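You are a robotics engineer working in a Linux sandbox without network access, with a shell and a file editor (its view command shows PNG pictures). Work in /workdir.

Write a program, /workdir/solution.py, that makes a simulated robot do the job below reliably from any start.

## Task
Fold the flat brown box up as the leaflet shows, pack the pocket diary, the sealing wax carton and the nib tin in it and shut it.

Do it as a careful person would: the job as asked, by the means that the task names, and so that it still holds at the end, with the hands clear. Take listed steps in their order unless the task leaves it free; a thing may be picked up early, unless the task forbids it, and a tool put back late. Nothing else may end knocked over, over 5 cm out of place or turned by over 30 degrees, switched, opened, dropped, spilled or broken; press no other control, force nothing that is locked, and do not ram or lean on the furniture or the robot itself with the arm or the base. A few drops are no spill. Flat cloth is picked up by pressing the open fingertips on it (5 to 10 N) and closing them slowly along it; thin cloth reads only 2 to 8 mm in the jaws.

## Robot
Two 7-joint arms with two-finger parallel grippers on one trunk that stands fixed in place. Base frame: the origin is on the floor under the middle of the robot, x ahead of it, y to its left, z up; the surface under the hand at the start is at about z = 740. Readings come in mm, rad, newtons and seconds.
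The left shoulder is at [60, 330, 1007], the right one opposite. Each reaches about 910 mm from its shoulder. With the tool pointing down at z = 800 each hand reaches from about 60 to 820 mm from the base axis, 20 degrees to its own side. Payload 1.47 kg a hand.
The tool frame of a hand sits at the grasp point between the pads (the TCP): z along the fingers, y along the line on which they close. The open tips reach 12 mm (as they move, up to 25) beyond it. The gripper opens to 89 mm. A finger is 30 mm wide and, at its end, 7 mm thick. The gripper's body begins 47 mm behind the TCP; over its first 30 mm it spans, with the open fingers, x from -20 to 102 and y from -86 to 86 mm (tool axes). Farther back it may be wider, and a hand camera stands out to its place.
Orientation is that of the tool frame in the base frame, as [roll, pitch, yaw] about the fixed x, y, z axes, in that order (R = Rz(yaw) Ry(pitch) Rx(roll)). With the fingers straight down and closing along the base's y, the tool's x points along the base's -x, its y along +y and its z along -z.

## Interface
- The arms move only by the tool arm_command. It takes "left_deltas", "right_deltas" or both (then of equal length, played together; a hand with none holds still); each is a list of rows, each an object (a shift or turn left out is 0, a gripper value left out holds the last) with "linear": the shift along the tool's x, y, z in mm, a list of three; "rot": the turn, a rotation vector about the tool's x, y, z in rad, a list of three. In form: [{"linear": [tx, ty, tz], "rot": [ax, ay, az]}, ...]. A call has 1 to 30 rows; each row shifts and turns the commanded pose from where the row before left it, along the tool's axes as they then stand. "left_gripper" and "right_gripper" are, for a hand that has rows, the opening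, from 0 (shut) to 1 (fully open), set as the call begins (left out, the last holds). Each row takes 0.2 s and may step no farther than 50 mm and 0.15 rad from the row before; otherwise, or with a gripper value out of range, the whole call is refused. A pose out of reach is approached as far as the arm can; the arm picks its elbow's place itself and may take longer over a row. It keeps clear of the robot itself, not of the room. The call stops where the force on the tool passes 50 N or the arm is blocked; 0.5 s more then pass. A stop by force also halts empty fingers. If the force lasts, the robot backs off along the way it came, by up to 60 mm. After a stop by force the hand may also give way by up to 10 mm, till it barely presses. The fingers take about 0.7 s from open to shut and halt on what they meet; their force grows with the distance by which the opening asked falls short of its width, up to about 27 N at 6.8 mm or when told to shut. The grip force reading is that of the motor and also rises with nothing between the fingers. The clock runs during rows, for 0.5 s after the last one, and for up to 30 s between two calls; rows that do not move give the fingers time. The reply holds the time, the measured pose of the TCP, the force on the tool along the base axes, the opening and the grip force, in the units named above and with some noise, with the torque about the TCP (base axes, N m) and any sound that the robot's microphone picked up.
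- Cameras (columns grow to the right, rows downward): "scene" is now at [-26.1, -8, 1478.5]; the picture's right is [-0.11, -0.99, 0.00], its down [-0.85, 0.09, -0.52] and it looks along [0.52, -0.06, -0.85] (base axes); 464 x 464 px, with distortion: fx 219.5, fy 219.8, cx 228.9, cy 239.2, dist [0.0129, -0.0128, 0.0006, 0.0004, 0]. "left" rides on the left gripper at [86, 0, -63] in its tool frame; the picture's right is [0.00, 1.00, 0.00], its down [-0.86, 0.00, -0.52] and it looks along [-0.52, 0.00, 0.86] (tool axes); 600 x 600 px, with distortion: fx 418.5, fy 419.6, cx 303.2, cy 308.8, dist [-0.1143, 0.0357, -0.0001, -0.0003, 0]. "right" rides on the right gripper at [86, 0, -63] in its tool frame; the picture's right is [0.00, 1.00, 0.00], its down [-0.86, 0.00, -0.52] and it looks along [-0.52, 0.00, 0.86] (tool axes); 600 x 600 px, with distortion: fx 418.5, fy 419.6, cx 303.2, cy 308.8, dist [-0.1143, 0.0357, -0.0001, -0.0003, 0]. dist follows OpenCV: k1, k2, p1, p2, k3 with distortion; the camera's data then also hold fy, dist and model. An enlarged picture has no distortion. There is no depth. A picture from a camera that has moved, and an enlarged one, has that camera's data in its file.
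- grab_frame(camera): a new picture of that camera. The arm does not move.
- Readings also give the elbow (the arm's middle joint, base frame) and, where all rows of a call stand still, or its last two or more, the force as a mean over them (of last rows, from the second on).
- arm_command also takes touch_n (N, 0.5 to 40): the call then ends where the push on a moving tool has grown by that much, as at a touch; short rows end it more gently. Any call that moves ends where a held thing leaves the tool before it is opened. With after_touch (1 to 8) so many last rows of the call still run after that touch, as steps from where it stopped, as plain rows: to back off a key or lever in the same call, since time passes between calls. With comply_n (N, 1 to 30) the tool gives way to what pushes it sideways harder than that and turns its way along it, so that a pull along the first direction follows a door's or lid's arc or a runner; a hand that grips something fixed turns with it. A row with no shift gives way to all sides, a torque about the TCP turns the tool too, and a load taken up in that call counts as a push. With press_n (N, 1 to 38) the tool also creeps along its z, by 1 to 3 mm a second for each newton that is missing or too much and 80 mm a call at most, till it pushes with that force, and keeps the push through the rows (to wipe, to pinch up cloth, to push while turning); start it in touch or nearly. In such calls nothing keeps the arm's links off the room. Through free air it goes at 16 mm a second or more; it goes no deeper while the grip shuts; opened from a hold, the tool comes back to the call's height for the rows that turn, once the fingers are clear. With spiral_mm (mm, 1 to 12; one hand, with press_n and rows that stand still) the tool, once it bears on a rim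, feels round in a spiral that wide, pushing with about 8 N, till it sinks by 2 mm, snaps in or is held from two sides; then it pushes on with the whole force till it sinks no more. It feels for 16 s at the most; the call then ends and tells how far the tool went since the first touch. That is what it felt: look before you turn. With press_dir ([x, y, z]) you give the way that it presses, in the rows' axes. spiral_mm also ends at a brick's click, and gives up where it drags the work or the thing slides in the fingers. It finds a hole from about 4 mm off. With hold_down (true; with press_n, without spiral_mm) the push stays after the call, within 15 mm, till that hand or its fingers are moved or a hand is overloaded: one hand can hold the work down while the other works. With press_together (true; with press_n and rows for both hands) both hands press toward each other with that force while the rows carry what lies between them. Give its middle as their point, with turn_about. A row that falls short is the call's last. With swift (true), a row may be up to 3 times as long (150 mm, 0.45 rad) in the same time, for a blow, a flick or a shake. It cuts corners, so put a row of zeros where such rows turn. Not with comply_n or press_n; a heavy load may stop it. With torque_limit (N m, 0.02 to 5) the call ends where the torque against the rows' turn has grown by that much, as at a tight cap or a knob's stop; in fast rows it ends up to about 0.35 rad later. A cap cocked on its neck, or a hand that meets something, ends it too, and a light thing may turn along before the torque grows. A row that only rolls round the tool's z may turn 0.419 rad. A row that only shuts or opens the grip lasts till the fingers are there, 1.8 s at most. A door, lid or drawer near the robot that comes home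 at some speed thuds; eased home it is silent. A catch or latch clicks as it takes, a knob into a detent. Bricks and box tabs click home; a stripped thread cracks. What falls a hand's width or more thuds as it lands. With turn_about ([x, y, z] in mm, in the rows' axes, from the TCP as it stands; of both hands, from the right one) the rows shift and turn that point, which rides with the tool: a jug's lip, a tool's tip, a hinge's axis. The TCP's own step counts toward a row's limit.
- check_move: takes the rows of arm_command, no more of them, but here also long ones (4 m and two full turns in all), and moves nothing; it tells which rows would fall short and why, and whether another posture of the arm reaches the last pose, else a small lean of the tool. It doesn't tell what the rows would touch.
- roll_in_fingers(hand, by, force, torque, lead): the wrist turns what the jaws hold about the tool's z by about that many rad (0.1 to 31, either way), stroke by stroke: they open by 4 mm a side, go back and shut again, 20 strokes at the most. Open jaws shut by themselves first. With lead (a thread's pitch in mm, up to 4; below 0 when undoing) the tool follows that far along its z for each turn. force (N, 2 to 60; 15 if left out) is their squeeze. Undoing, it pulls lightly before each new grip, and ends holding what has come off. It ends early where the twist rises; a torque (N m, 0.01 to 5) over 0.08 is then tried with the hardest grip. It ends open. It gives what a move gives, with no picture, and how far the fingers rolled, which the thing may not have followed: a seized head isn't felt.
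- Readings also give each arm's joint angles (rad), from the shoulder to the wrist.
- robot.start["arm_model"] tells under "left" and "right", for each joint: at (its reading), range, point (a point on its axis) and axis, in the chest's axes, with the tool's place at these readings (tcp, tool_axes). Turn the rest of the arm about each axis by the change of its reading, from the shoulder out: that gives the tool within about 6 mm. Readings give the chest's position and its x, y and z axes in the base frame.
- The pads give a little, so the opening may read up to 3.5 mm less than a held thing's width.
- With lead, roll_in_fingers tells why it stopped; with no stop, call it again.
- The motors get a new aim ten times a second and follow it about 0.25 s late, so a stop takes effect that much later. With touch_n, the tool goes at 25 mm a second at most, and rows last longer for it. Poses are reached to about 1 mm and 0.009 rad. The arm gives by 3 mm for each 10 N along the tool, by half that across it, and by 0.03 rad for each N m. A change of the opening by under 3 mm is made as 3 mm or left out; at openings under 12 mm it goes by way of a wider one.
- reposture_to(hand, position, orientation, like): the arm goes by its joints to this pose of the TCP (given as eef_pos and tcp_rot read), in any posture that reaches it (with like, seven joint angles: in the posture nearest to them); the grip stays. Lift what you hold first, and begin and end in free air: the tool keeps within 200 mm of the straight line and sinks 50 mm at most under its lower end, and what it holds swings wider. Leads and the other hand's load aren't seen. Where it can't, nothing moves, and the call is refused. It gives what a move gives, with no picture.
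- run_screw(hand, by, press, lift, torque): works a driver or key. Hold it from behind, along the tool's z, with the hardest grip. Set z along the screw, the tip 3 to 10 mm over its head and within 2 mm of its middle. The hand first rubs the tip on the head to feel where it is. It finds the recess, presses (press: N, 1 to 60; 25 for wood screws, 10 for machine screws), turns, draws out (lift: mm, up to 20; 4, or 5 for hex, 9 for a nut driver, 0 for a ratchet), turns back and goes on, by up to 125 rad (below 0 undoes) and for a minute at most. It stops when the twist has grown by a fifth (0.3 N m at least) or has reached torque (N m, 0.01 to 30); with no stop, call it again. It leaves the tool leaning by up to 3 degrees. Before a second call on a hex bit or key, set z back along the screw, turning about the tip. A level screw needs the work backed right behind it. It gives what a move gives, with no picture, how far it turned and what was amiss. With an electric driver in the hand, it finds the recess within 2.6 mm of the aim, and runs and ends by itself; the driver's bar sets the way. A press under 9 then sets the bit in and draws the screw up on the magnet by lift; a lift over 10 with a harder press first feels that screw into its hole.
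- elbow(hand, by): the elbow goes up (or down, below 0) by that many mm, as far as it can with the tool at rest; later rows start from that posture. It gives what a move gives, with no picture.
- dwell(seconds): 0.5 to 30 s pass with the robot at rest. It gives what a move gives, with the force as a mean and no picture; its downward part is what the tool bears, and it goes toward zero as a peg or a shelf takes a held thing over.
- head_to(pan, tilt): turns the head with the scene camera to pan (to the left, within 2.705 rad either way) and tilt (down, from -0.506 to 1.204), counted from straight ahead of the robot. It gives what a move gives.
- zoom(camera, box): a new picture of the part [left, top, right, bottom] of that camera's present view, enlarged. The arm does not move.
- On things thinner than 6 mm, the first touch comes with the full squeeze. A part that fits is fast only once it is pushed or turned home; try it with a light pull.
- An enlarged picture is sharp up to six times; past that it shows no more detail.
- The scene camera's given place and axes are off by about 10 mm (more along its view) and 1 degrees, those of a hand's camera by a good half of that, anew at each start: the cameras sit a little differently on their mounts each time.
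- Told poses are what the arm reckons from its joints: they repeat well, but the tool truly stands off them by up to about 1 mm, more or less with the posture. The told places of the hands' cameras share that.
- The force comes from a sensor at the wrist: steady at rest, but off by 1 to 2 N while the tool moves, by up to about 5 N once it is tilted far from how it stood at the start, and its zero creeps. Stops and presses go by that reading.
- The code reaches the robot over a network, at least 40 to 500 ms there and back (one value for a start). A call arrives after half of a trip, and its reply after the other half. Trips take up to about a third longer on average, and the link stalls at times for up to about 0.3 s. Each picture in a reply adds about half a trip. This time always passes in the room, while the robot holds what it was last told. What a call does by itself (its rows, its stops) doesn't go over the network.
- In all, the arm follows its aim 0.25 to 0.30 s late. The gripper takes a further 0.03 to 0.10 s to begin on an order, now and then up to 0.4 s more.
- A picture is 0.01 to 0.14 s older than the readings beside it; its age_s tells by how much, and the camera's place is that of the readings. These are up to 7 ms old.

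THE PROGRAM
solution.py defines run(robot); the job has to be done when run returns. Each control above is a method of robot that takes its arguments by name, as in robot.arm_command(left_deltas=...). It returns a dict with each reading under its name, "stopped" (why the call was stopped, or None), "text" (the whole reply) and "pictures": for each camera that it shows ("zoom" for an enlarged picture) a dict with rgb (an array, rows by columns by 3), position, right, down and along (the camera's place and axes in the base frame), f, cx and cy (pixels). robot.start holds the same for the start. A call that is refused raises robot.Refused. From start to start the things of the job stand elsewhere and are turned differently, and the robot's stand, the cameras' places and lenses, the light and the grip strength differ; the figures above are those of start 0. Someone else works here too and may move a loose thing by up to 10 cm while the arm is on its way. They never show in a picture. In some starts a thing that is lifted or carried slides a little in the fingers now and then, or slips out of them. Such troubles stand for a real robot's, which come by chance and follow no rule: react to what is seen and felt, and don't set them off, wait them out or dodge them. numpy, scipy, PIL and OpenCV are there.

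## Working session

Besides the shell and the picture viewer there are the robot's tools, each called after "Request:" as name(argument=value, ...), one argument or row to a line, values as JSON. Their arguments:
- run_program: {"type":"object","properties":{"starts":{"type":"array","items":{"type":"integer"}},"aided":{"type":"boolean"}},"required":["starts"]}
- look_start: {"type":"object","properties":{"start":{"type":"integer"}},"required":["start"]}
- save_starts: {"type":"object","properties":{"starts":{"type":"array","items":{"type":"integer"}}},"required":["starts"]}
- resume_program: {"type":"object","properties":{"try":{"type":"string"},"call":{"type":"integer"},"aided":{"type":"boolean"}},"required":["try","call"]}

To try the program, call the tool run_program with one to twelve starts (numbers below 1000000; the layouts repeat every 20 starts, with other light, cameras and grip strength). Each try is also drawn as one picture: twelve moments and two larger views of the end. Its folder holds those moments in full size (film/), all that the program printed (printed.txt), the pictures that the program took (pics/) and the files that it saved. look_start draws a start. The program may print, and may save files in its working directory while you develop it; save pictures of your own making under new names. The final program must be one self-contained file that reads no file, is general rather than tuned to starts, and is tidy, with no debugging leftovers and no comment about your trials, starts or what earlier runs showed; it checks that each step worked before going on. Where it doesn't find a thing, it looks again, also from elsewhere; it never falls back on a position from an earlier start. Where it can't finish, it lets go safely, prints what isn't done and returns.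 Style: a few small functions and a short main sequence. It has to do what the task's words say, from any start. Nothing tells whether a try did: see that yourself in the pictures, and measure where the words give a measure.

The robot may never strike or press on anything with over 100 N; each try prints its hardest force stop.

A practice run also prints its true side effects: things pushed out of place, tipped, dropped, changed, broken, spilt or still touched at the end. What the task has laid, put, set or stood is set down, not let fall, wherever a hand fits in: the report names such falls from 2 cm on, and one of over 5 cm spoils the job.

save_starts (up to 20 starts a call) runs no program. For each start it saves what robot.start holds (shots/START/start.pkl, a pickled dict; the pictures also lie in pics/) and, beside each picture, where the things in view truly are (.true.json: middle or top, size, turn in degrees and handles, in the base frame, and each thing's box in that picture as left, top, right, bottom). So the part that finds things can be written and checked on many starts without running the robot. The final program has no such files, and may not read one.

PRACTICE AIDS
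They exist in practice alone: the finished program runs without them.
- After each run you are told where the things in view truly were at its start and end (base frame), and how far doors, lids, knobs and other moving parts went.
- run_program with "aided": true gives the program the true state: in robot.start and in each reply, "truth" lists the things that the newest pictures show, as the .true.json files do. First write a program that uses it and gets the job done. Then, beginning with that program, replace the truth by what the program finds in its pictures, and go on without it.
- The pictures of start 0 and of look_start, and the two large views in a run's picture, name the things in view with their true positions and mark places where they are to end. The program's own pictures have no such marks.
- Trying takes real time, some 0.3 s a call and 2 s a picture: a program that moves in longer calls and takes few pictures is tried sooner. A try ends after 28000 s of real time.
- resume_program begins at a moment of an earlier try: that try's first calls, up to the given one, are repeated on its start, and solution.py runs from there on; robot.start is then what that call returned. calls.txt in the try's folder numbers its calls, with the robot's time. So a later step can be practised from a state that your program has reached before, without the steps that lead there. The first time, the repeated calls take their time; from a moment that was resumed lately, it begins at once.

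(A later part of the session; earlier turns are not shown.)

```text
truly, parts that move: flat brown box right back ear turns from 90 (shut) to 0 (open) degrees: 0 at the start, -7.1 to 145.6 on the way, 89.5 at the end; flat brown box right side turns from 90 (shut) to 0 (open) degrees: 0 at the start, 0 to 137.8 on the way, 89 at the end; flat brown box back wall turns from 90 (shut) to 0 (open) degrees: -0 at the start, -0 to 90.6 on the way, 89.8 at the end; flat brown box right lid wing turns from 90 (shut) to 0 (open) degrees: 0 at the start, 0 to 167.6 on the way, 94.8 at the end; flat brown box lid turns from 90 (shut) to 0 (open) degrees: 0 at the start, -1.1 to 90.4 on the way, 90.4 at the end; flat brown box right front ear turns from 90 (shut) to 0 (open) degrees: -0 at the start, -7.1 to 150.3 on the way, 89.5 at the end; flat brown box left back ear turns from 90 (shut) to 0 (open) degrees: 0 at the start, -14.2 to 139.8 on the way, 89.5 at the end; flat brown box front wall turns from 90 (shut) to 0 (open) degrees: -0 at the start, -0 to 90.7 on the way, 89.5 at the end
The box is folded, packed and shut.

start 24: the program ran to its end; ended at 786 s after 492 calls; force stops 0; side effects: none; picture: runs/042_start24/film.png
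truly, at the start (base frame, mm): flat brown box middle [446.0, -184.0, 741.0], turned 167.0 degrees; pocket diary middle [428.0, 164.0, 752.0], turned 158.0 degrees; flat brown box inside top [446.0, -186.0, 743.0], turned 167.0 degrees; sealing wax carton middle [456.0, 234.0, 752.0], turned 158.0 degrees; nib tin middle [482.0, 298.0, 752.0], turned 158.0 degrees; flat brown box front wall middle [473.0, -69.0, 741.0], turned to -0.0 degrees (shut 90.0, open 0.0); flat brown box wall top middle [479.0, -45.0, 741.0], turned to 0.0 degrees (shut 90.0, open 0.0); flat brown box right side middle [336.0, -159.0, 741.0], turned to 0.0 degrees (shut 90.0, open 0.0); flat brown box inner wall middle [484.0, -21.0, 741.0], turned to 0.0 degrees (shut 90.0, open 0.0); flat brown box right front ear middle [363.0, -42.0, 741.0], turned to -0.0 degrees (shut 90.0, open 0.0); flat brown box left side middle [556.0, -210.0, 741.0], turned to 0.0 degrees (shut 90.0, open 0.0); flat brown box left front ear middle [583.0, -93.0, 741.0], turned to -0.0 degrees (shut 90.0, open 0.0); flat brown box back wall middle [419.0, -300.0, 741.0], turned to -0.0 degrees (shut 90.0, open 0.0); flat brown box right back ear middle [309.0, -273.0, 741.0], turned to 0.0 degrees (shut 90.0, open 0.0); flat brown box left back ear middle [529.0, -325.0, 741.0], turned to 0.0 degrees (shut 90.0, open 0.0); order tray middle [455.0, 231.0, 745.0], turned 158.0 degrees
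truly, at the end (base frame, mm): flat brown box middle [411.0, -153.0, 741.0], turned 179.0 degrees; flat brown box inside top [411.0, -155.0, 743.0], turned 179.0 degrees; leaflet middle [731.0, -219.0, 873.0], turned -85.0 degrees; flat brown box left lid wing middle [497.0, -159.0, 768.0], turned to 92.5 degrees (shut 90.0, open 0.0); flat brown box wall top middle [413.0, -60.0, 785.0], turned to 85.9 degrees (shut 90.0, open 0.0); flat brown box left side middle [503.0, -155.0, 763.0], turned to 89.1 degrees (shut 90.0, open 0.0); flat brown box lid middle [411.0, -160.0, 784.0], turned to 92.3 degrees (shut 90.0, open 0.0); flat brown box back wall middle [409.0, -251.0, 763.0], turned to 87.9 degrees (shut 90.0, open 0.0); flat brown box front wall middle [413.0, -56.0, 763.0], turned to 89.3 degrees (shut 90.0, open 0.0); flat brown box lid flap middle [413.0, -68.0, 767.0], turned to 87.4 degrees (shut 90.0, open 0.0); flat brown box inner wall middle [413.0, -64.0, 764.0], turned to 93.1 degrees (shut 90.0, open 0.0); order tray middle [455.0, 231.0, 745.0], turned 158.0 degrees; flat brown box right lid wing middle [325.0, -155.0, 768.0], turned to 91.3 degrees (shut 90.0, open 0.0); flat brown box right side middle [320.0, -151.0, 763.0], turned to 89.7 degrees (shut 90.0, open 0.0); green cloth middle [673.0, 300.0, 761.0], its own corners [[708.0, 216.0, 763.0], [581.0, 256.0, 743.0], [641.0, 276.0, 783.0], [766.0, 287.0, 741.0]], 30% lying open
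truly, parts that move: flat brown box front wall turns from 90 (shut) to 0 (open) degrees: -0 at the start, -0 to 91.2 on the way, 89.3 at the end; flat brown box wall top turns from 90 (shut) to 0 (open) degrees: 0 at the start, 0 to 97.7 on the way, 85.9 at the end; flat brown box right side turns from 90 (shut) to 0 (open) degrees: 0 at the start, 0 to 139.1 on the way, 89.7 at the end; flat brown box inner wall turns from 90 (shut) to 0 (open) degrees: 0 at the start, 0 to 108.9 on the way, 93.1 at the end; flat brown box right front ear turns from 90 (shut) to 0 (open) degrees: -0 at the start, -9.9 to 141.1 on the way, 89.5 at the end; flat brown box left side turns from 90 (shut) to 0 (open) degrees: 0 at the start, 0 to 140.1 on the way, 89.1 at the end; flat brown box left front ear turns from 90 (shut) to 0 (open) degrees: -0 at the start, -12.1 to 143.8 on the way, 89.5 at the end; flat brown box back wall turns from 90 (shut) to 0 (open) degrees: -0 at the start, -2.3 to 90.6 on the way, 87.9 at the end
The box is folded, packed and shut.

start 28: the program ran to its end; ended at 909 s after 494 calls; force stops 0; side effects: none; picture: runs/042_start28/film.png
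truly, at the start (base frame, mm): flat brown box middle [434.0, -201.0, 741.0], turned 176.0 degrees; pocket diary middle [439.0, 224.0, 752.0], turned -106.0 degrees; flat brown box inside top [434.0, -202.0, 743.0], turned 176.0 degrees; sealing wax carton middle [367.0, 245.0, 752.0], turned -106.0 degrees; nib tin middle [301.0, 263.0, 752.0], turned -106.0 degrees; flat brown box front wall middle [442.0, -83.0, 741.0], turned to -0.0 degrees (shut 90.0, open 0.0); flat brown box wall top middle [443.0, -58.0, 741.0], turned to 0.0 degrees (shut 90.0, open 0.0); flat brown box inner wall middle [445.0, -33.0, 741.0], turned to 0.0 degrees (shut 90.0, open 0.0); flat brown box left front ear middle [554.0, -88.0, 741.0], turned to -0.0 degrees (shut 90.0, open 0.0); flat brown box right front ear middle [329.0, -73.0, 741.0], turned to -0.0 degrees (shut 90.0, open 0.0); flat brown box left side middle [547.0, -208.0, 741.0], turned to 0.0 degrees (shut 90.0, open 0.0); flat brown box right side middle [321.0, -193.0, 741.0], turned to 0.0 degrees (shut 90.0, open 0.0); order tray middle [370.0, 244.0, 745.0], turned -106.0 degrees; flat brown box back wall middle [426.0, -319.0, 741.0], turned to -0.0 degrees (shut 90.0, open 0.0); flat brown box left back ear middle [539.0, -325.0, 741.0], turned to 0.0 degrees (shut 90.0, open 0.0); flat brown box right back ear middle [313.0, -311.0, 741.0], turned to 0.0 degrees (shut 90.0, open 0.0)
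truly, at the end (base frame, mm): flat brown box middle [404.0, -155.0, 741.0], turned -179.0 degrees; flat brown box inside top [404.0, -157.0, 743.0], turned -179.0 degrees; leaflet middle [749.0, -250.0, 873.0], turned -88.0 degrees; flat brown box left back ear middle [474.0, -247.0, 763.0], turned to 89.4 degrees (shut 90.0, open 0.0); flat brown box left lid wing middle [490.0, -156.0, 768.0], turned to 93.8 degrees (shut 90.0, open 0.0); flat brown box left side middle [496.0, -153.0, 763.0], turned to 89.0 degrees (shut 90.0, open 0.0); flat brown box wall top middle [402.0, -62.0, 785.0], turned to 81.3 degrees (shut 90.0, open 0.0); flat brown box lid middle [404.0, -161.0, 784.0], turned to 92.0 degrees (shut 90.0, open 0.0); flat brown box back wall middle [407.0, -252.0, 763.0], turned to 88.2 degrees (shut 90.0, open 0.0); flat brown box front wall middle [402.0, -58.0, 763.0], turned to 89.4 degrees (shut 90.0, open 0.0); flat brown box lid flap middle [402.0, -69.0, 767.0], turned to 87.7 degrees (shut 90.0, open 0.0); flat brown box inner wall middle [402.0, -65.0, 764.0], turned to 97.6 degrees (shut 90.0, open 0.0); flat brown box right front ear middle [337.0, -63.0, 763.0], turned to 89.5 degrees (shut 90.0, open 0.0); flat brown box right lid wing middle [318.0, -161.0, 767.0], turned to 93.2 degrees (shut 90.0, open 0.0); order tray middle [370.0, 244.0, 745.0], turned -106.0 degrees; flat brown box right side middle [312.0, -157.0, 763.0], turned to 89.4 degrees (shut 90.0, open 0.0)
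truly, parts that move: flat brown box front wall turns from 90 (shut) to 0 (open) degrees: -0 at the start, -0 to 91.3 on the way, 89.4 at the end; flat brown box wall top turns from 90 (shut) to 0 (open) degrees: 0 at the start, 0 to 97.8 on the way, 81.3 at the end; flat brown box inner wall turns from 90 (shut) to 0 (open) degrees: 0 at the start, 0 to 109 on the way, 97.6 at the end; flat brown box left front ear turns from 90 (shut) to 0 (open) degrees: -0 at the start, -19 to 140.8 on the way, 89.5 at the end; flat brown box right front ear turns from 90 (shut) to 0 (open) degrees: -0 at the start, -6.4 to 146.7 on the way, 89.5 at the end; flat brown box left side turns from 90 (shut) to 0 (open) degrees: 0 at the start, 0 to 142.7 on the way, 89 at the end; flat brown box right side turns from 90 (shut) to 0 (open) degrees: 0 at the start, 0 to 137.5 on the way, 89.4 at the end; flat brown box back wall turns from 90 (shut) to 0 (open) degrees: -0 at the start, -2.4 to 90.6 on the way, 88.2 at the end
The box is folded, packed and shut.

start 29: the program ran to its end; ended at 799 s after 491 calls; force stops 0; side effects: none; picture: runs/042_start29/film.png
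truly, at the start (base frame, mm): flat brown box middle [411.0, -192.0, 741.0], turned -175.0 degrees; pocket diary middle [351.0, 160.0, 752.0], turned 152.0 degrees; flat brown box inside top [412.0, -194.0, 743.0], turned -175.0 degrees; sealing wax carton middle [387.0, 226.0, 752.0], turned 152.0 degrees; nib tin middle [420.0, 287.0, 752.0], turned 152.0 degrees; flat brown box front wall middle [400.0, -74.0, 741.0], turned to -0.0 degrees (shut 90.0, open 0.0); flat brown box left front ear middle [513.0, -61.0, 741.0], turned to -0.0 degrees (shut 90.0, open 0.0); flat brown box wall top middle [398.0, -49.0, 741.0], turned to 0.0 degrees (shut 90.0, open 0.0); flat brown box inner wall middle [396.0, -25.0, 741.0], turned to 0.0 degrees (shut 90.0, open 0.0); flat brown box left side middle [524.0, -181.0, 741.0], turned to 0.0 degrees (shut 90.0, open 0.0); green cloth middle [673.0, 300.0, 761.0], its own corners [[708.0, 216.0, 763.0], [581.0, 256.0, 743.0], [641.0, 276.0, 783.0], [766.0, 287.0, 741.0]], 30% lying open; order tray middle [385.0, 224.0, 745.0], turned 152.0 degrees; flat brown box right front ear middle [288.0, -83.0, 741.0], turned to -0.0 degrees (shut 90.0, open 0.0); flat brown box right side middle [299.0, -203.0, 741.0], turned to 0.0 degrees (shut 90.0, open 0.0); flat brown box back wall middle [423.0, -310.0, 741.0], turned to -0.0 degrees (shut 90.0, open 0.0); flat brown box left back ear middle [535.0, -298.0, 741.0], turned to 0.0 degrees (shut 90.0, open 0.0)
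truly, at the end (base frame, mm): flat brown box middle [408.0, -158.0, 741.0], turned -178.0 degrees; flat brown box inside top [408.0, -160.0, 743.0], turned -178.0 degrees; flat brown box left back ear middle [478.0, -249.0, 763.0], turned to 89.5 degrees (shut 90.0, open 0.0); leaflet middle [742.0, -167.0, 873.0], turned -106.0 degrees; flat brown box left lid wing middle [494.0, -158.0, 767.0], turned to 91.4 degrees (shut 90.0, open 0.0); flat brown box left side middle [500.0, -155.0, 763.0], turned to 89.0 degrees (shut 90.0, open 0.0); flat brown box wall top middle [405.0, -64.0, 785.0], turned to 80.4 degrees (shut 90.0, open 0.0); flat brown box lid middle [408.0, -163.0, 784.0], turned to 90.7 degrees (shut 90.0, open 0.0); flat brown box back wall middle [411.0, -255.0, 763.0], turned to 89.7 degrees (shut 90.0, open 0.0); flat brown box front wall middle [405.0, -61.0, 763.0], turned to 89.4 degrees (shut 90.0, open 0.0); flat brown box inner wall middle [405.0, -68.0, 765.0], turned to 98.5 degrees (shut 90.0, open 0.0); flat brown box lid flap middle [405.0, -72.0, 766.0], turned to 89.4 degrees (shut 90.0, open 0.0); order tray middle [385.0, 224.0, 745.0], turned 152.0 degrees; flat brown box right lid wing middle [322.0, -163.0, 767.0], turned to 93.3 degrees (shut 90.0, open 0.0); flat brown box right side middle [316.0, -160.0, 763.0], turned to 89.8 degrees (shut 90.0, open 0.0); green cloth middle [673.0, 300.0, 761.0], its own corners [[708.0, 216.0, 763.0], [581.0, 256.0, 743.0], [641.0, 276.0, 783.0], [766.0, 287.0, 741.0]], 30% lying open
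truly, parts that move: flat brown box front wall turns from 90 (shut) to 0 (open) degrees: -0 at the start, -0 to 91.3 on the way, 89.4 at the end; flat brown box left front ear turns from 90 (shut) to 0 (open) degrees: -0 at the start, -14.1 to 143.8 on the way, 89.5 at the end; flat brown box wall top turns from 90 (shut) to 0 (open) degrees: 0 at the start, 0 to 97.3 on the way, 80.4 at the end; flat brown box inner wall turns from 90 (shut) to 0 (open) degrees: 0 at the start, 0 to 110 on the way, 98.5 at the end; flat brown box left side turns from 90 (shut) to 0 (open) degrees: 0 at the start, 0 to 141.1 on the way, 89 at the end; flat brown box right front ear turns from 90 (shut) to 0 (open) degrees: -0 at the start, -9.8 to 145.1 on the way, 89.5 at the end; flat brown box right side turns from 90 (shut) to 0 (open) degrees: 0 at the start, 0 to 139.1 on the way, 89.8 at the end; flat brown box back wall turns from 90 (shut) to 0 (open) degrees: -0 at the start, -2.3 to 90.6 on the way, 89.7 at the end
The box is folded, packed and shut.

start 31: the program ran to its end; ended at 1002 s after 495 calls; force stops 0; side effects: none; picture: runs/042_start31/film.png
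truly, at the start (base frame, mm): flat brown box middle [409.0, -162.0, 741.0], turned -170.0 degrees; pocket diary middle [428.0, 184.0, 752.0], turned -142.0 degrees; flat brown box inside top [410.0, -164.0, 743.0], turned -170.0 degrees; sealing wax carton middle [382.0, 243.0, 752.0], turned -142.0 degrees; nib tin middle [339.0, 297.0, 752.0], turned -142.0 degrees; leaflet middle [688.0, -83.0, 873.0], turned -83.0 degrees; flat brown box left side middle [521.0, -142.0, 741.0], turned to 0.0 degrees (shut 90.0, open 0.0); flat brown box left back ear middle [541.0, -258.0, 741.0], turned to 0.0 degrees (shut 90.0, open 0.0); flat brown box left front ear middle [499.0, -24.0, 741.0], turned to -0.0 degrees (shut 90.0, open 0.0); order tray middle [384.0, 241.0, 745.0], turned -142.0 degrees; flat brown box back wall middle [430.0, -279.0, 741.0], turned to -0.0 degrees (shut 90.0, open 0.0); flat brown box left lid wing middle [553.0, -375.0, 741.0], turned to 0.0 degrees (shut 90.0, open 0.0); flat brown box front wall middle [388.0, -46.0, 741.0], turned to -0.0 degrees (shut 90.0, open 0.0); flat brown box wall top middle [384.0, -22.0, 741.0], turned to 0.0 degrees (shut 90.0, open 0.0); flat brown box lid middle [450.0, -390.0, 741.0], turned to 0.0 degrees (shut 90.0, open 0.0); flat brown box inner wall middle [380.0, 3.0, 741.0], turned to 0.0 degrees (shut 90.0, open 0.0)
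truly, at the end (base frame, mm): flat brown box middle [414.0, -154.0, 741.0], turned -177.0 degrees; flat brown box inside top [414.0, -156.0, 743.0], turned -177.0 degrees; leaflet middle [688.0, -83.0, 873.0], turned -83.0 degrees; flat brown box left back ear middle [487.0, -243.0, 763.0], turned to 89.5 degrees (shut 90.0, open 0.0); flat brown box left lid wing middle [500.0, -152.0, 767.0], turned to 92.8 degrees (shut 90.0, open 0.0); flat brown box wall top middle [409.0, -60.0, 785.0], turned to 82.1 degrees (shut 90.0, open 0.0); flat brown box left side middle [506.0, -149.0, 763.0], turned to 89.0 degrees (shut 90.0, open 0.0); flat brown box lid middle [415.0, -159.0, 784.0], turned to 91.0 degrees (shut 90.0, open 0.0); flat brown box back wall middle [420.0, -251.0, 763.0], turned to 89.3 degrees (shut 90.0, open 0.0); flat brown box front wall middle [409.0, -57.0, 763.0], turned to 89.4 degrees (shut 90.0, open 0.0); flat brown box lid flap middle [410.0, -68.0, 766.0], turned to 89.0 degrees (shut 90.0, open 0.0); flat brown box inner wall middle [409.0, -64.0, 764.0], turned to 96.9 degrees (shut 90.0, open 0.0); flat brown box right lid wing middle [329.0, -161.0, 767.0], turned to 94.9 degrees (shut 90.0, open 0.0); order tray middle [384.0, 241.0, 745.0], turned -142.0 degrees; flat brown box right side middle [323.0, -159.0, 763.0], turned to 89.4 degrees (shut 90.0, open 0.0); green cloth middle [673.0, 300.0, 761.0], its own corners [[708.0, 216.0, 763.0], [581.0, 256.0, 743.0], [641.0, 276.0, 783.0], [766.0, 287.0, 741.0]], 30% lying open
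truly, parts that move: flat brown box left side turns from 90 (shut) to 0 (open) degrees: 0 at the start, 0 to 139.2 on the way, 89 at the end; flat brown box left back ear turns from 90 (shut) to 0 (open) degrees: 0 at the start, -10.1 to 142.1 on the way, 89.5 at the end; flat brown box left front ear turns from 90 (shut) to 0 (open) degrees: -0 at the start, -10.2 to 146.9 on the way, 89.5 at the end; flat brown box back wall turns from 90 (shut) to 0 (open) degrees: -0 at the start, -2.4 to 90.6 on the way, 89.3 at the end; flat brown box left lid wing turns from 90 (shut) to 0 (open) degrees: 0 at the start, -0.1 to 163.3 on the way, 92.8 at the end; flat brown box front wall turns from 90 (shut) to 0 (open) degrees: -0 at the start, -0 to 91.4 on the way, 89.4 at the end; flat brown box wall top turns from 90 (shut) to 0 (open) degrees: 0 at the start, 0 to 96.7 on the way, 82.1 at the end; flat brown box lid turns from 90 (shut) to 0 (open) degrees: 0 at the start, -1.6 to 91 on the way, 91 at the end
The box is folded, packed and shut.

start 32: the program ran to its end; ended at 234 s after 129 calls; force stops 0; side effects: none; picture: runs/042_start32/film.png
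truly, at the start (base frame, mm): flat brown box middle [509.0, -94.0, 741.0], turned -160.0 degrees; pocket diary middle [447.0, 205.0, 752.0], turned 144.0 degrees; flat brown box inside top [509.0, -96.0, 743.0], turned -160.0 degrees; sealing wax carton middle [491.0, 266.0, 752.0], turned 144.0 degrees; nib tin middle [531.0, 321.0, 752.0], turned 144.0 degrees; flat brown box right side middle [402.0, -133.0, 741.0], turned to 0.0 degrees (shut 90.0, open 0.0); flat brown box front wall middle [468.0, 17.0, 741.0], turned to -0.0 degrees (shut 90.0, open 0.0); flat brown box right front ear middle [361.0, -20.0, 741.0], turned to -0.0 degrees (shut 90.0, open 0.0); flat brown box right back ear middle [443.0, -243.0, 741.0], turned to 0.0 degrees (shut 90.0, open 0.0); flat brown box back wall middle [550.0, -205.0, 741.0], turned to -0.0 degrees (shut 90.0, open 0.0); flat brown box wall top middle [459.0, 40.0, 741.0], turned to 0.0 degrees (shut 90.0, open 0.0); flat brown box inner wall middle [450.0, 63.0, 741.0], turned to 0.0 degrees (shut 90.0, open 0.0); flat brown box left side middle [615.0, -55.0, 741.0], turned to 0.0 degrees (shut 90.0, open 0.0); flat brown box left front ear middle [573.0, 58.0, 741.0], turned to -0.0 degrees (shut 90.0, open 0.0); flat brown box left back ear middle [655.0, -165.0, 741.0], turned to 0.0 degrees (shut 90.0, open 0.0); order tray middle [489.0, 263.0, 745.0], turned 144.0 degrees
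truly, at the end (base frame, mm): flat brown box middle [465.0, -149.0, 741.0], turned -180.0 degrees; pocket diary middle [447.0, 205.0, 752.0], turned 144.0 degrees; flat brown box inside top [465.0, -150.0, 743.0], turned -180.0 degrees; sealing wax carton middle [491.0, 266.0, 752.0], turned 144.0 degrees; nib tin middle [531.0, 321.0, 752.0], turned 144.0 degrees; flat brown box left back ear middle [578.0, -266.0, 748.0], turned to 0.7 degrees (shut 90.0, open 0.0); flat brown box left front ear middle [576.0, -28.0, 748.0], turned to 0.0 degrees (shut 90.0, open 0.0); flat brown box inner wall middle [464.0, 19.0, 742.0], turned to 0.0 degrees (shut 90.0, open 0.0); flat brown box wall top middle [464.0, -6.0, 742.0], turned to 0.0 degrees (shut 90.0, open 0.0); flat brown box front wall middle [464.0, -30.0, 742.0], turned to 0.2 degrees (shut 90.0, open 0.0); flat brown box back wall middle [466.0, -267.0, 742.0], turned to 1.0 degrees (shut 90.0, open 0.0); flat brown box left side middle [577.0, -148.0, 748.0], turned to 16.4 degrees (shut 90.0, open 0.0); flat brown box left lid wing middle [570.0, -382.0, 742.0], turned to 1.4 degrees (shut 90.0, open 0.0); flat brown box right front ear middle [369.0, -29.0, 763.0], turned to -0.8 degrees (shut 90.0, open 0.0); flat brown box lid middle [466.0, -380.0, 742.0], turned to -1.2 degrees (shut 90.0, open 0.0); flat brown box right back ear middle [371.0, -267.0, 763.0], turned to -1.1 degrees (shut 90.0, open 0.0)
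truly, parts that move: flat brown box right side turns from 90 (shut) to 0 (open) degrees: 0 at the start, 0 to 137.4 on the way, 81.9 at the end; flat brown box front wall turns from 90 (shut) to 0 (open) degrees: -0 at the start, -0 to 2.2 on the way, 0.2 at the end; flat brown box right front ear turns from 90 (shut) to 0 (open) degrees: -0 at the start, -6.3 to 0.3 on the way, -0.8 at the end; flat brown box right back ear turns from 90 (shut) to 0 (open) degrees: 0 at the start, -6.3 to 0.5 on the way, -1.1 at the end; flat brown box back wall turns from 90 (shut) to 0 (open) degrees: -0 at the start, -0 to 15.4 on the way, 1 at the end; flat brown box wall top turns from 90 (shut) to 0 (open) degrees: 0 at the start, 0 to 0.1 on the way, 0 at the end; flat brown box inner wall turns from 90 (shut) to 0 (open) degrees: 0 at the start, 0 to 0 on the way, 0 at the end; flat brown box left side turns from 90 (shut) to 0 (open) degrees: 0 at the start, 0 to 41.7 on the way, 16.4 at the end
Letting go and looking again: an arm does not get where it should
Stopped: an arm does not get where it should. Not done: raise the far side; fold the front ears in; fold the back ears in; crease the front wall; roll the front wall over and lock it; crease the back wall; raise the back wall; crease the lid's wings and flap; fold the lid's wings in; pack the pocket diary; pack the sealing wax carton; pack the nib tin; shut the lid.

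start 35: the program ran to its end; ended at 874 s after 493 calls; force stops 0; side effects: none; picture: runs/042_start35/film.png
truly, at the start (base frame, mm): flat brown box middle [504.0, -261.0, 741.0], turned 176.0 degrees; pocket diary middle [492.0, 244.0, 752.0], turned -17.0 degrees; flat brown box inside top [504.0, -262.0, 743.0], turned 176.0 degrees; sealing wax carton middle [471.0, 172.0, 752.0], turned -17.0 degrees; nib tin middle [451.0, 106.0, 752.0], turned -17.0 degrees; flat brown box right side middle [392.0, -252.0, 741.0], turned to 0.0 degrees (shut 90.0, open 0.0); flat brown box right front ear middle [401.0, -132.0, 741.0], turned to -0.0 degrees (shut 90.0, open 0.0); flat brown box front wall middle [514.0, -143.0, 741.0], turned to -0.0 degrees (shut 90.0, open 0.0); flat brown box wall top middle [515.0, -118.0, 741.0], turned to 0.0 degrees (shut 90.0, open 0.0); flat brown box inner wall middle [517.0, -93.0, 741.0], turned to 0.0 degrees (shut 90.0, open 0.0); flat brown box right back ear middle [383.0, -369.0, 741.0], turned to 0.0 degrees (shut 90.0, open 0.0); order tray middle [471.0, 175.0, 745.0], turned -17.0 degrees; flat brown box back wall middle [495.0, -378.0, 741.0], turned to -0.0 degrees (shut 90.0, open 0.0); flat brown box left side middle [617.0, -269.0, 741.0], turned to 0.0 degrees (shut 90.0, open 0.0); flat brown box left front ear middle [626.0, -149.0, 741.0], turned to -0.0 degrees (shut 90.0, open 0.0); flat brown box left back ear middle [608.0, -386.0, 741.0], turned to 0.0 degrees (shut 90.0, open 0.0)
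truly, at the end (base frame, mm): flat brown box middle [417.0, -177.0, 741.0], turned -178.0 degrees; flat brown box inside top [417.0, -178.0, 743.0], turned -178.0 degrees; flat brown box left lid wing middle [503.0, -177.0, 767.0], turned to 94.0 degrees (shut 90.0, open 0.0); flat brown box left side middle [508.0, -173.0, 763.0], turned to 89.1 degrees (shut 90.0, open 0.0); flat brown box lid middle [417.0, -183.0, 784.0], turned to 92.6 degrees (shut 90.0, open 0.0); flat brown box wall top middle [413.0, -83.0, 785.0], turned to 84.8 degrees (shut 90.0, open 0.0); flat brown box back wall middle [421.0, -274.0, 763.0], turned to 87.9 degrees (shut 90.0, open 0.0); order tray middle [471.0, 175.0, 745.0], turned -17.0 degrees; leaflet middle [793.0, -169.0, 873.0], turned -101.0 degrees; flat brown box front wall middle [412.0, -80.0, 763.0], turned to 89.3 degrees (shut 90.0, open 0.0); flat brown box inner wall middle [413.0, -87.0, 764.0], turned to 94.2 degrees (shut 90.0, open 0.0); flat brown box lid flap middle [413.0, -91.0, 766.0], turned to 87.1 degrees (shut 90.0, open 0.0); flat brown box right lid wing middle [331.0, -184.0, 767.0], turned to 93.1 degrees (shut 90.0, open 0.0); flat brown box right side middle [325.0, -180.0, 763.0], turned to 90.0 degrees (shut 90.0, open 0.0); green cloth middle [723.0, 250.0, 761.0], its own corners [[758.0, 166.0, 763.0], [631.0, 206.0, 743.0], [691.0, 226.0, 783.0], [816.0, 237.0, 741.0]], 30% lying open
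truly, parts that move: flat brown box right side turns from 90 (shut) to 0 (open) degrees: 0 at the start, 0 to 136.7 on the way, 90 at the end; flat brown box right front ear turns from 90 (shut) to 0 (open) degrees: -0 at the start, -4.8 to 146.4 on the way, 89.5 at the end; flat brown box front wall turns from 90 (shut) to 0 (open) degrees: -0 at the start, -0 to 90.8 on the way, 89.3 at the end; flat brown box wall top turns from 90 (shut) to 0 (open) degrees: 0 at the start, 0 to 97.8 on the way, 84.8 at the end; flat brown box inner wall turns from 90 (shut) to 0 (open) degrees: 0 at the start, 0 to 108.7 on the way, 94.2 at the end; flat brown box right back ear turns from 90 (shut) to 0 (open) degrees: 0 at the start, -4.7 to 148.6 on the way, 89.4 at the end; flat brown box back wall turns from 90 (shut) to 0 (open) degrees: -0 at the start, -0 to 90.6 on the way, 87.9 at the end; flat brown box left side turns from 90 (shut) to 0 (open) degrees: 0 at the start, 0 to 141.9 on the way, 89.1 at the end
The box is folded, packed and shut.

start 36: the program ran to its end; ended at 878 s after 508 calls; force stops 0; side effects: none; picture: runs/042_start36/film.png
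truly, at the start (base frame, mm): flat brown box middle [413.0, -134.0, 741.0], turned 156.0 degrees; pocket diary middle [371.0, 321.0, 752.0], turned 39.0 degrees; flat brown box inside top [413.0, -135.0, 743.0], turned 156.0 degrees; sealing wax carton middle [418.0, 263.0, 752.0], turned 39.0 degrees; nib tin middle [461.0, 209.0, 752.0], turned 39.0 degrees; flat brown box front wall middle [461.0, -25.0, 741.0], turned to -0.0 degrees (shut 90.0, open 0.0); flat brown box left side middle [517.0, -179.0, 741.0], turned to 0.0 degrees (shut 90.0, open 0.0); flat brown box wall top middle [471.0, -3.0, 741.0], turned to 0.0 degrees (shut 90.0, open 0.0); flat brown box left front ear middle [565.0, -69.0, 741.0], turned to -0.0 degrees (shut 90.0, open 0.0); flat brown box inner wall middle [481.0, 20.0, 741.0], turned to 0.0 degrees (shut 90.0, open 0.0); flat brown box right side middle [310.0, -88.0, 741.0], turned to 0.0 degrees (shut 90.0, open 0.0); flat brown box back wall middle [365.0, -242.0, 741.0], turned to -0.0 degrees (shut 90.0, open 0.0); flat brown box right front ear middle [359.0, 22.0, 741.0], turned to -0.0 degrees (shut 90.0, open 0.0); flat brown box left back ear middle [469.0, -287.0, 741.0], turned to 0.0 degrees (shut 90.0, open 0.0); leaflet middle [727.0, -107.0, 873.0], turned -80.0 degrees; order tray middle [416.0, 265.0, 745.0], turned 39.0 degrees
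truly, at the end (base frame, mm): flat brown box middle [397.0, -158.0, 741.0], turned 179.0 degrees; flat brown box inside top [397.0, -160.0, 743.0], turned 179.0 degrees; flat brown box left back ear middle [463.0, -253.0, 763.0], turned to 89.5 degrees (shut 90.0, open 0.0); flat brown box left lid wing middle [483.0, -162.0, 767.0], turned to 93.9 degrees (shut 90.0, open 0.0); flat brown box left side middle [489.0, -160.0, 763.0], turned to 89.0 degrees (shut 90.0, open 0.0); leaflet middle [727.0, -107.0, 873.0], turned -80.0 degrees; flat brown box wall top middle [400.0, -65.0, 785.0], turned to 82.7 degrees (shut 90.0, open 0.0); flat brown box lid middle [397.0, -163.0, 784.0], turned to 90.5 degrees (shut 90.0, open 0.0); flat brown box back wall middle [395.0, -255.0, 763.0], turned to 89.9 degrees (shut 90.0, open 0.0); flat brown box front wall middle [400.0, -61.0, 763.0], turned to 89.4 degrees (shut 90.0, open 0.0); flat brown box lid flap middle [400.0, -72.0, 766.0], turned to 89.7 degrees (shut 90.0, open 0.0); flat brown box inner wall middle [400.0, -68.0, 764.0], turned to 96.3 degrees (shut 90.0, open 0.0); order tray middle [416.0, 265.0, 745.0], turned 39.0 degrees; flat brown box right lid wing middle [312.0, -158.0, 767.0], turned to 94.3 degrees (shut 90.0, open 0.0); green cloth middle [673.0, 300.0, 761.0], its own corners [[708.0, 216.0, 763.0], [581.0, 256.0, 743.0], [641.0, 276.0, 783.0], [766.0, 287.0, 741.0]], 30% lying open; flat brown box right side middle [306.0, -156.0, 763.0], turned to 89.8 degrees (shut 90.0, open 0.0)
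truly, parts that move: flat brown box front wall turns from 90 (shut) to 0 (open) degrees: -0 at the start, -0 to 90.7 on the way, 89.4 at the end; flat brown box left side turns from 90 (shut) to 0 (open) degrees: 0 at the start, 0 to 141.2 on the way, 89 at the end; flat brown box wall top turns from 90 (shut) to 0 (open) degrees: 0 at the start, 0 to 97.7 on the way, 82.7 at the end; flat brown box left front ear turns from 90 (shut) to 0 (open) degrees: -0 at the start, -14.3 to 141.3 on the way, 89.5 at the end; flat brown box inner wall turns from 90 (shut) to 0 (open) degrees: 0 at the start, 0 to 108.8 on the way, 96.3 at the end; flat brown box right side turns from 90 (shut) to 0 (open) degrees: 0 at the start, 0 to 137.6 on the way, 89.8 at the end; flat brown box back wall turns from 90 (shut) to 0 (open) degrees: -0 at the start, -0 to 90.6 on the way, 89.9 at the end; flat brown box right front ear turns from 90 (shut) to 0 (open) degrees: -0 at the start, -6.8 to 147.4 on the way, 89.5 at the end
The box is folded, packed and shut.
```

```bash
cd /workdir; sed -n '/STEP 3/,$p' runs/042_start32/log.txt | cut -c1-250; grep -h "repose" runs/042_start32/log.txt | cut -c1-170
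```

```text
STEP 3 fold_side(-1,) c91
  fold_side:553 L[-125.2  -19.1   70. ]F[0. 0. 0.]w44.8 R[ 44.9 -19.8  73.1]F[-0.5 -0.2 -0.7]w0.0
  check c95 t153 [ 470.9 -147.5    4.7] err[-1.1 -0.5 -0.3]
  hold_down:498 R[ 44.7 -19.8  14.9]F[-0.3  0.1 -0.1]w0.0
  hold_down:498 R[ 44.7 -20.1   4.2]F[-0.3 -0.4  0.7]w0.0
  hold_down:498 R[ 44.8 -19.8   3.2]F[-5.  -3.5 13.1]w0.0
  hold_down:498 R[ 45.  -19.6   3. ]F[-6.3 -5.5 20.7]w0.0
  check c102 t162 [ 470.9 -147.5    4.7] err[-2.1 -1.5 -0.3]
  fold_side:555 L[-125.5  -19.4    4.1]F[-0.2  0.5  4.2]w45.2
  fold_side:556 L[-44.7 -20.9  18.8]F[-6.3  4.7  9.9]w46.7 ERR[-5.6 -1.4  4.8 -0.3  0.9  0.1]
  fold_side:559 L[-94.6 -18.9  80.3]F[-0.1  0.4 -0.4]w44.8
  fold_side:560 R[ 44.9 -19.6  11.3]F[-0.2 -0.3 -0.7]w0.0
  fold_side:560 R[ 45.1 -20.2  50.2]F[-0.1  0.2 -0.7]w0.0
  park:188 R[  79.9 -120.   289.9]F[ 0.1 -0.4 -1.4]w0.0 L[ 85.4 201.  278.8]F[-0.1 -0.2 -0.1]w0.0
  repose left [-0.365, 0.487, 1.162, 1.478, -0.442, 1.475, 0.794] -> [-0.426, 0.559, 1.292, 1.477, -0.538, 1.503, 0.86] None
LOOK c113 t203 [ 472.5 -147.4    5.3] err[-1.5 -1.4  0.3] Sn=82
STEP 4 fold_side(1,) c113
  drag_box:598 L[-92.4   0.6  93.6]F[-0.3  0.3  0.2]w39.9
  check c117 t210 [ 472.5 -147.4    5.3] err[-1.5 -1.4  0.3]
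  take_side:586 L[-93.2   0.8  24.1]F[-0.1  0.5  0.3]w39.9
  take_side:587 L[-93.2   0.9  24.1]F[ 0.1  0.8 -0.1]w2.7
  check c122 t216 [ 472.5 -147.4    5.3] err[ 0.5 -1.4  0.3]
  drag_box:601 L[-92.5  -0.2  24.8]F[-0.3  0.3  0.2]w2.7
  leave_side:592 L[-92.4  -0.2  24.8]F[0.  0.3 0. ]w44.8
  leave_side:593 L[-93.2   1.   93.9]F[0.  0.2 0.1]w44.8
  park:188 R[  95.5 -110.6  289.6]F[-0.7  0.1 -0.6]w0.0 L[ 37.8 167.5 248.6]F[-0.3  0.4  0.2]w0.0
PRINT Letting go and looking again: an arm does not get where it should
  let_go:184 L[ 36.4 169.8 257. ]F[-0.2  0.2 -0.2]w0.0
  park:188 R[  95.6 -110.5  289.6]F[-0.3  0.1 -0.4]w0.0 L[ 36.7 171.9 257.3]F[-0.2  0.1  0. ]w0.0
  repose left [0.831, 0.901, -0.953, 0.771, -2.265, -1.646, 3.056] -> [-0.426, 0.562, 1.293, 1.477, -0.541, 1.506, 0.859] None
PRINT Stopped: an arm does not get where it should. Not done: raise the far side; fold the front ears in; fold the back ears in; crease the front wall; roll the front wall over and lock it; crease the back wall; raise the back wall; crease the lid's 
  repose right [0.473, -0.087, 0.049, 1.979, 0.005, 1.25, -2.62] -> [-1.098, 0.517, 1.567, 1.662, -0.515, 1.491, 0.515] None
  repose left [1.096, -0.744, -0.613, 2.196, -0.401, 1.59, -2.532] -> [-0.424, 0.564, 1.293, 1.475, -0.541, 1.508, 0.857] None
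  repose right [-1.073, 0.398, 1.456, 1.663, -0.396, 1.447, 0.431] -> [-1.098, 0.504, 1.559, 1.663, -0.508, 1.482, 0.511] None
  repose left [-0.365, 0.487, 1.162, 1.478, -0.442, 1.475, 0.794] -> [-0.426, 0.559, 1.292, 1.477, -0.538, 1.503, 0.86] None
  repose left [0.831, 0.901, -0.953, 0.771, -2.265, -1.646, 3.056] -> [-0.426, 0.562, 1.293, 1.477, -0.541, 1.506, 0.859] None
```

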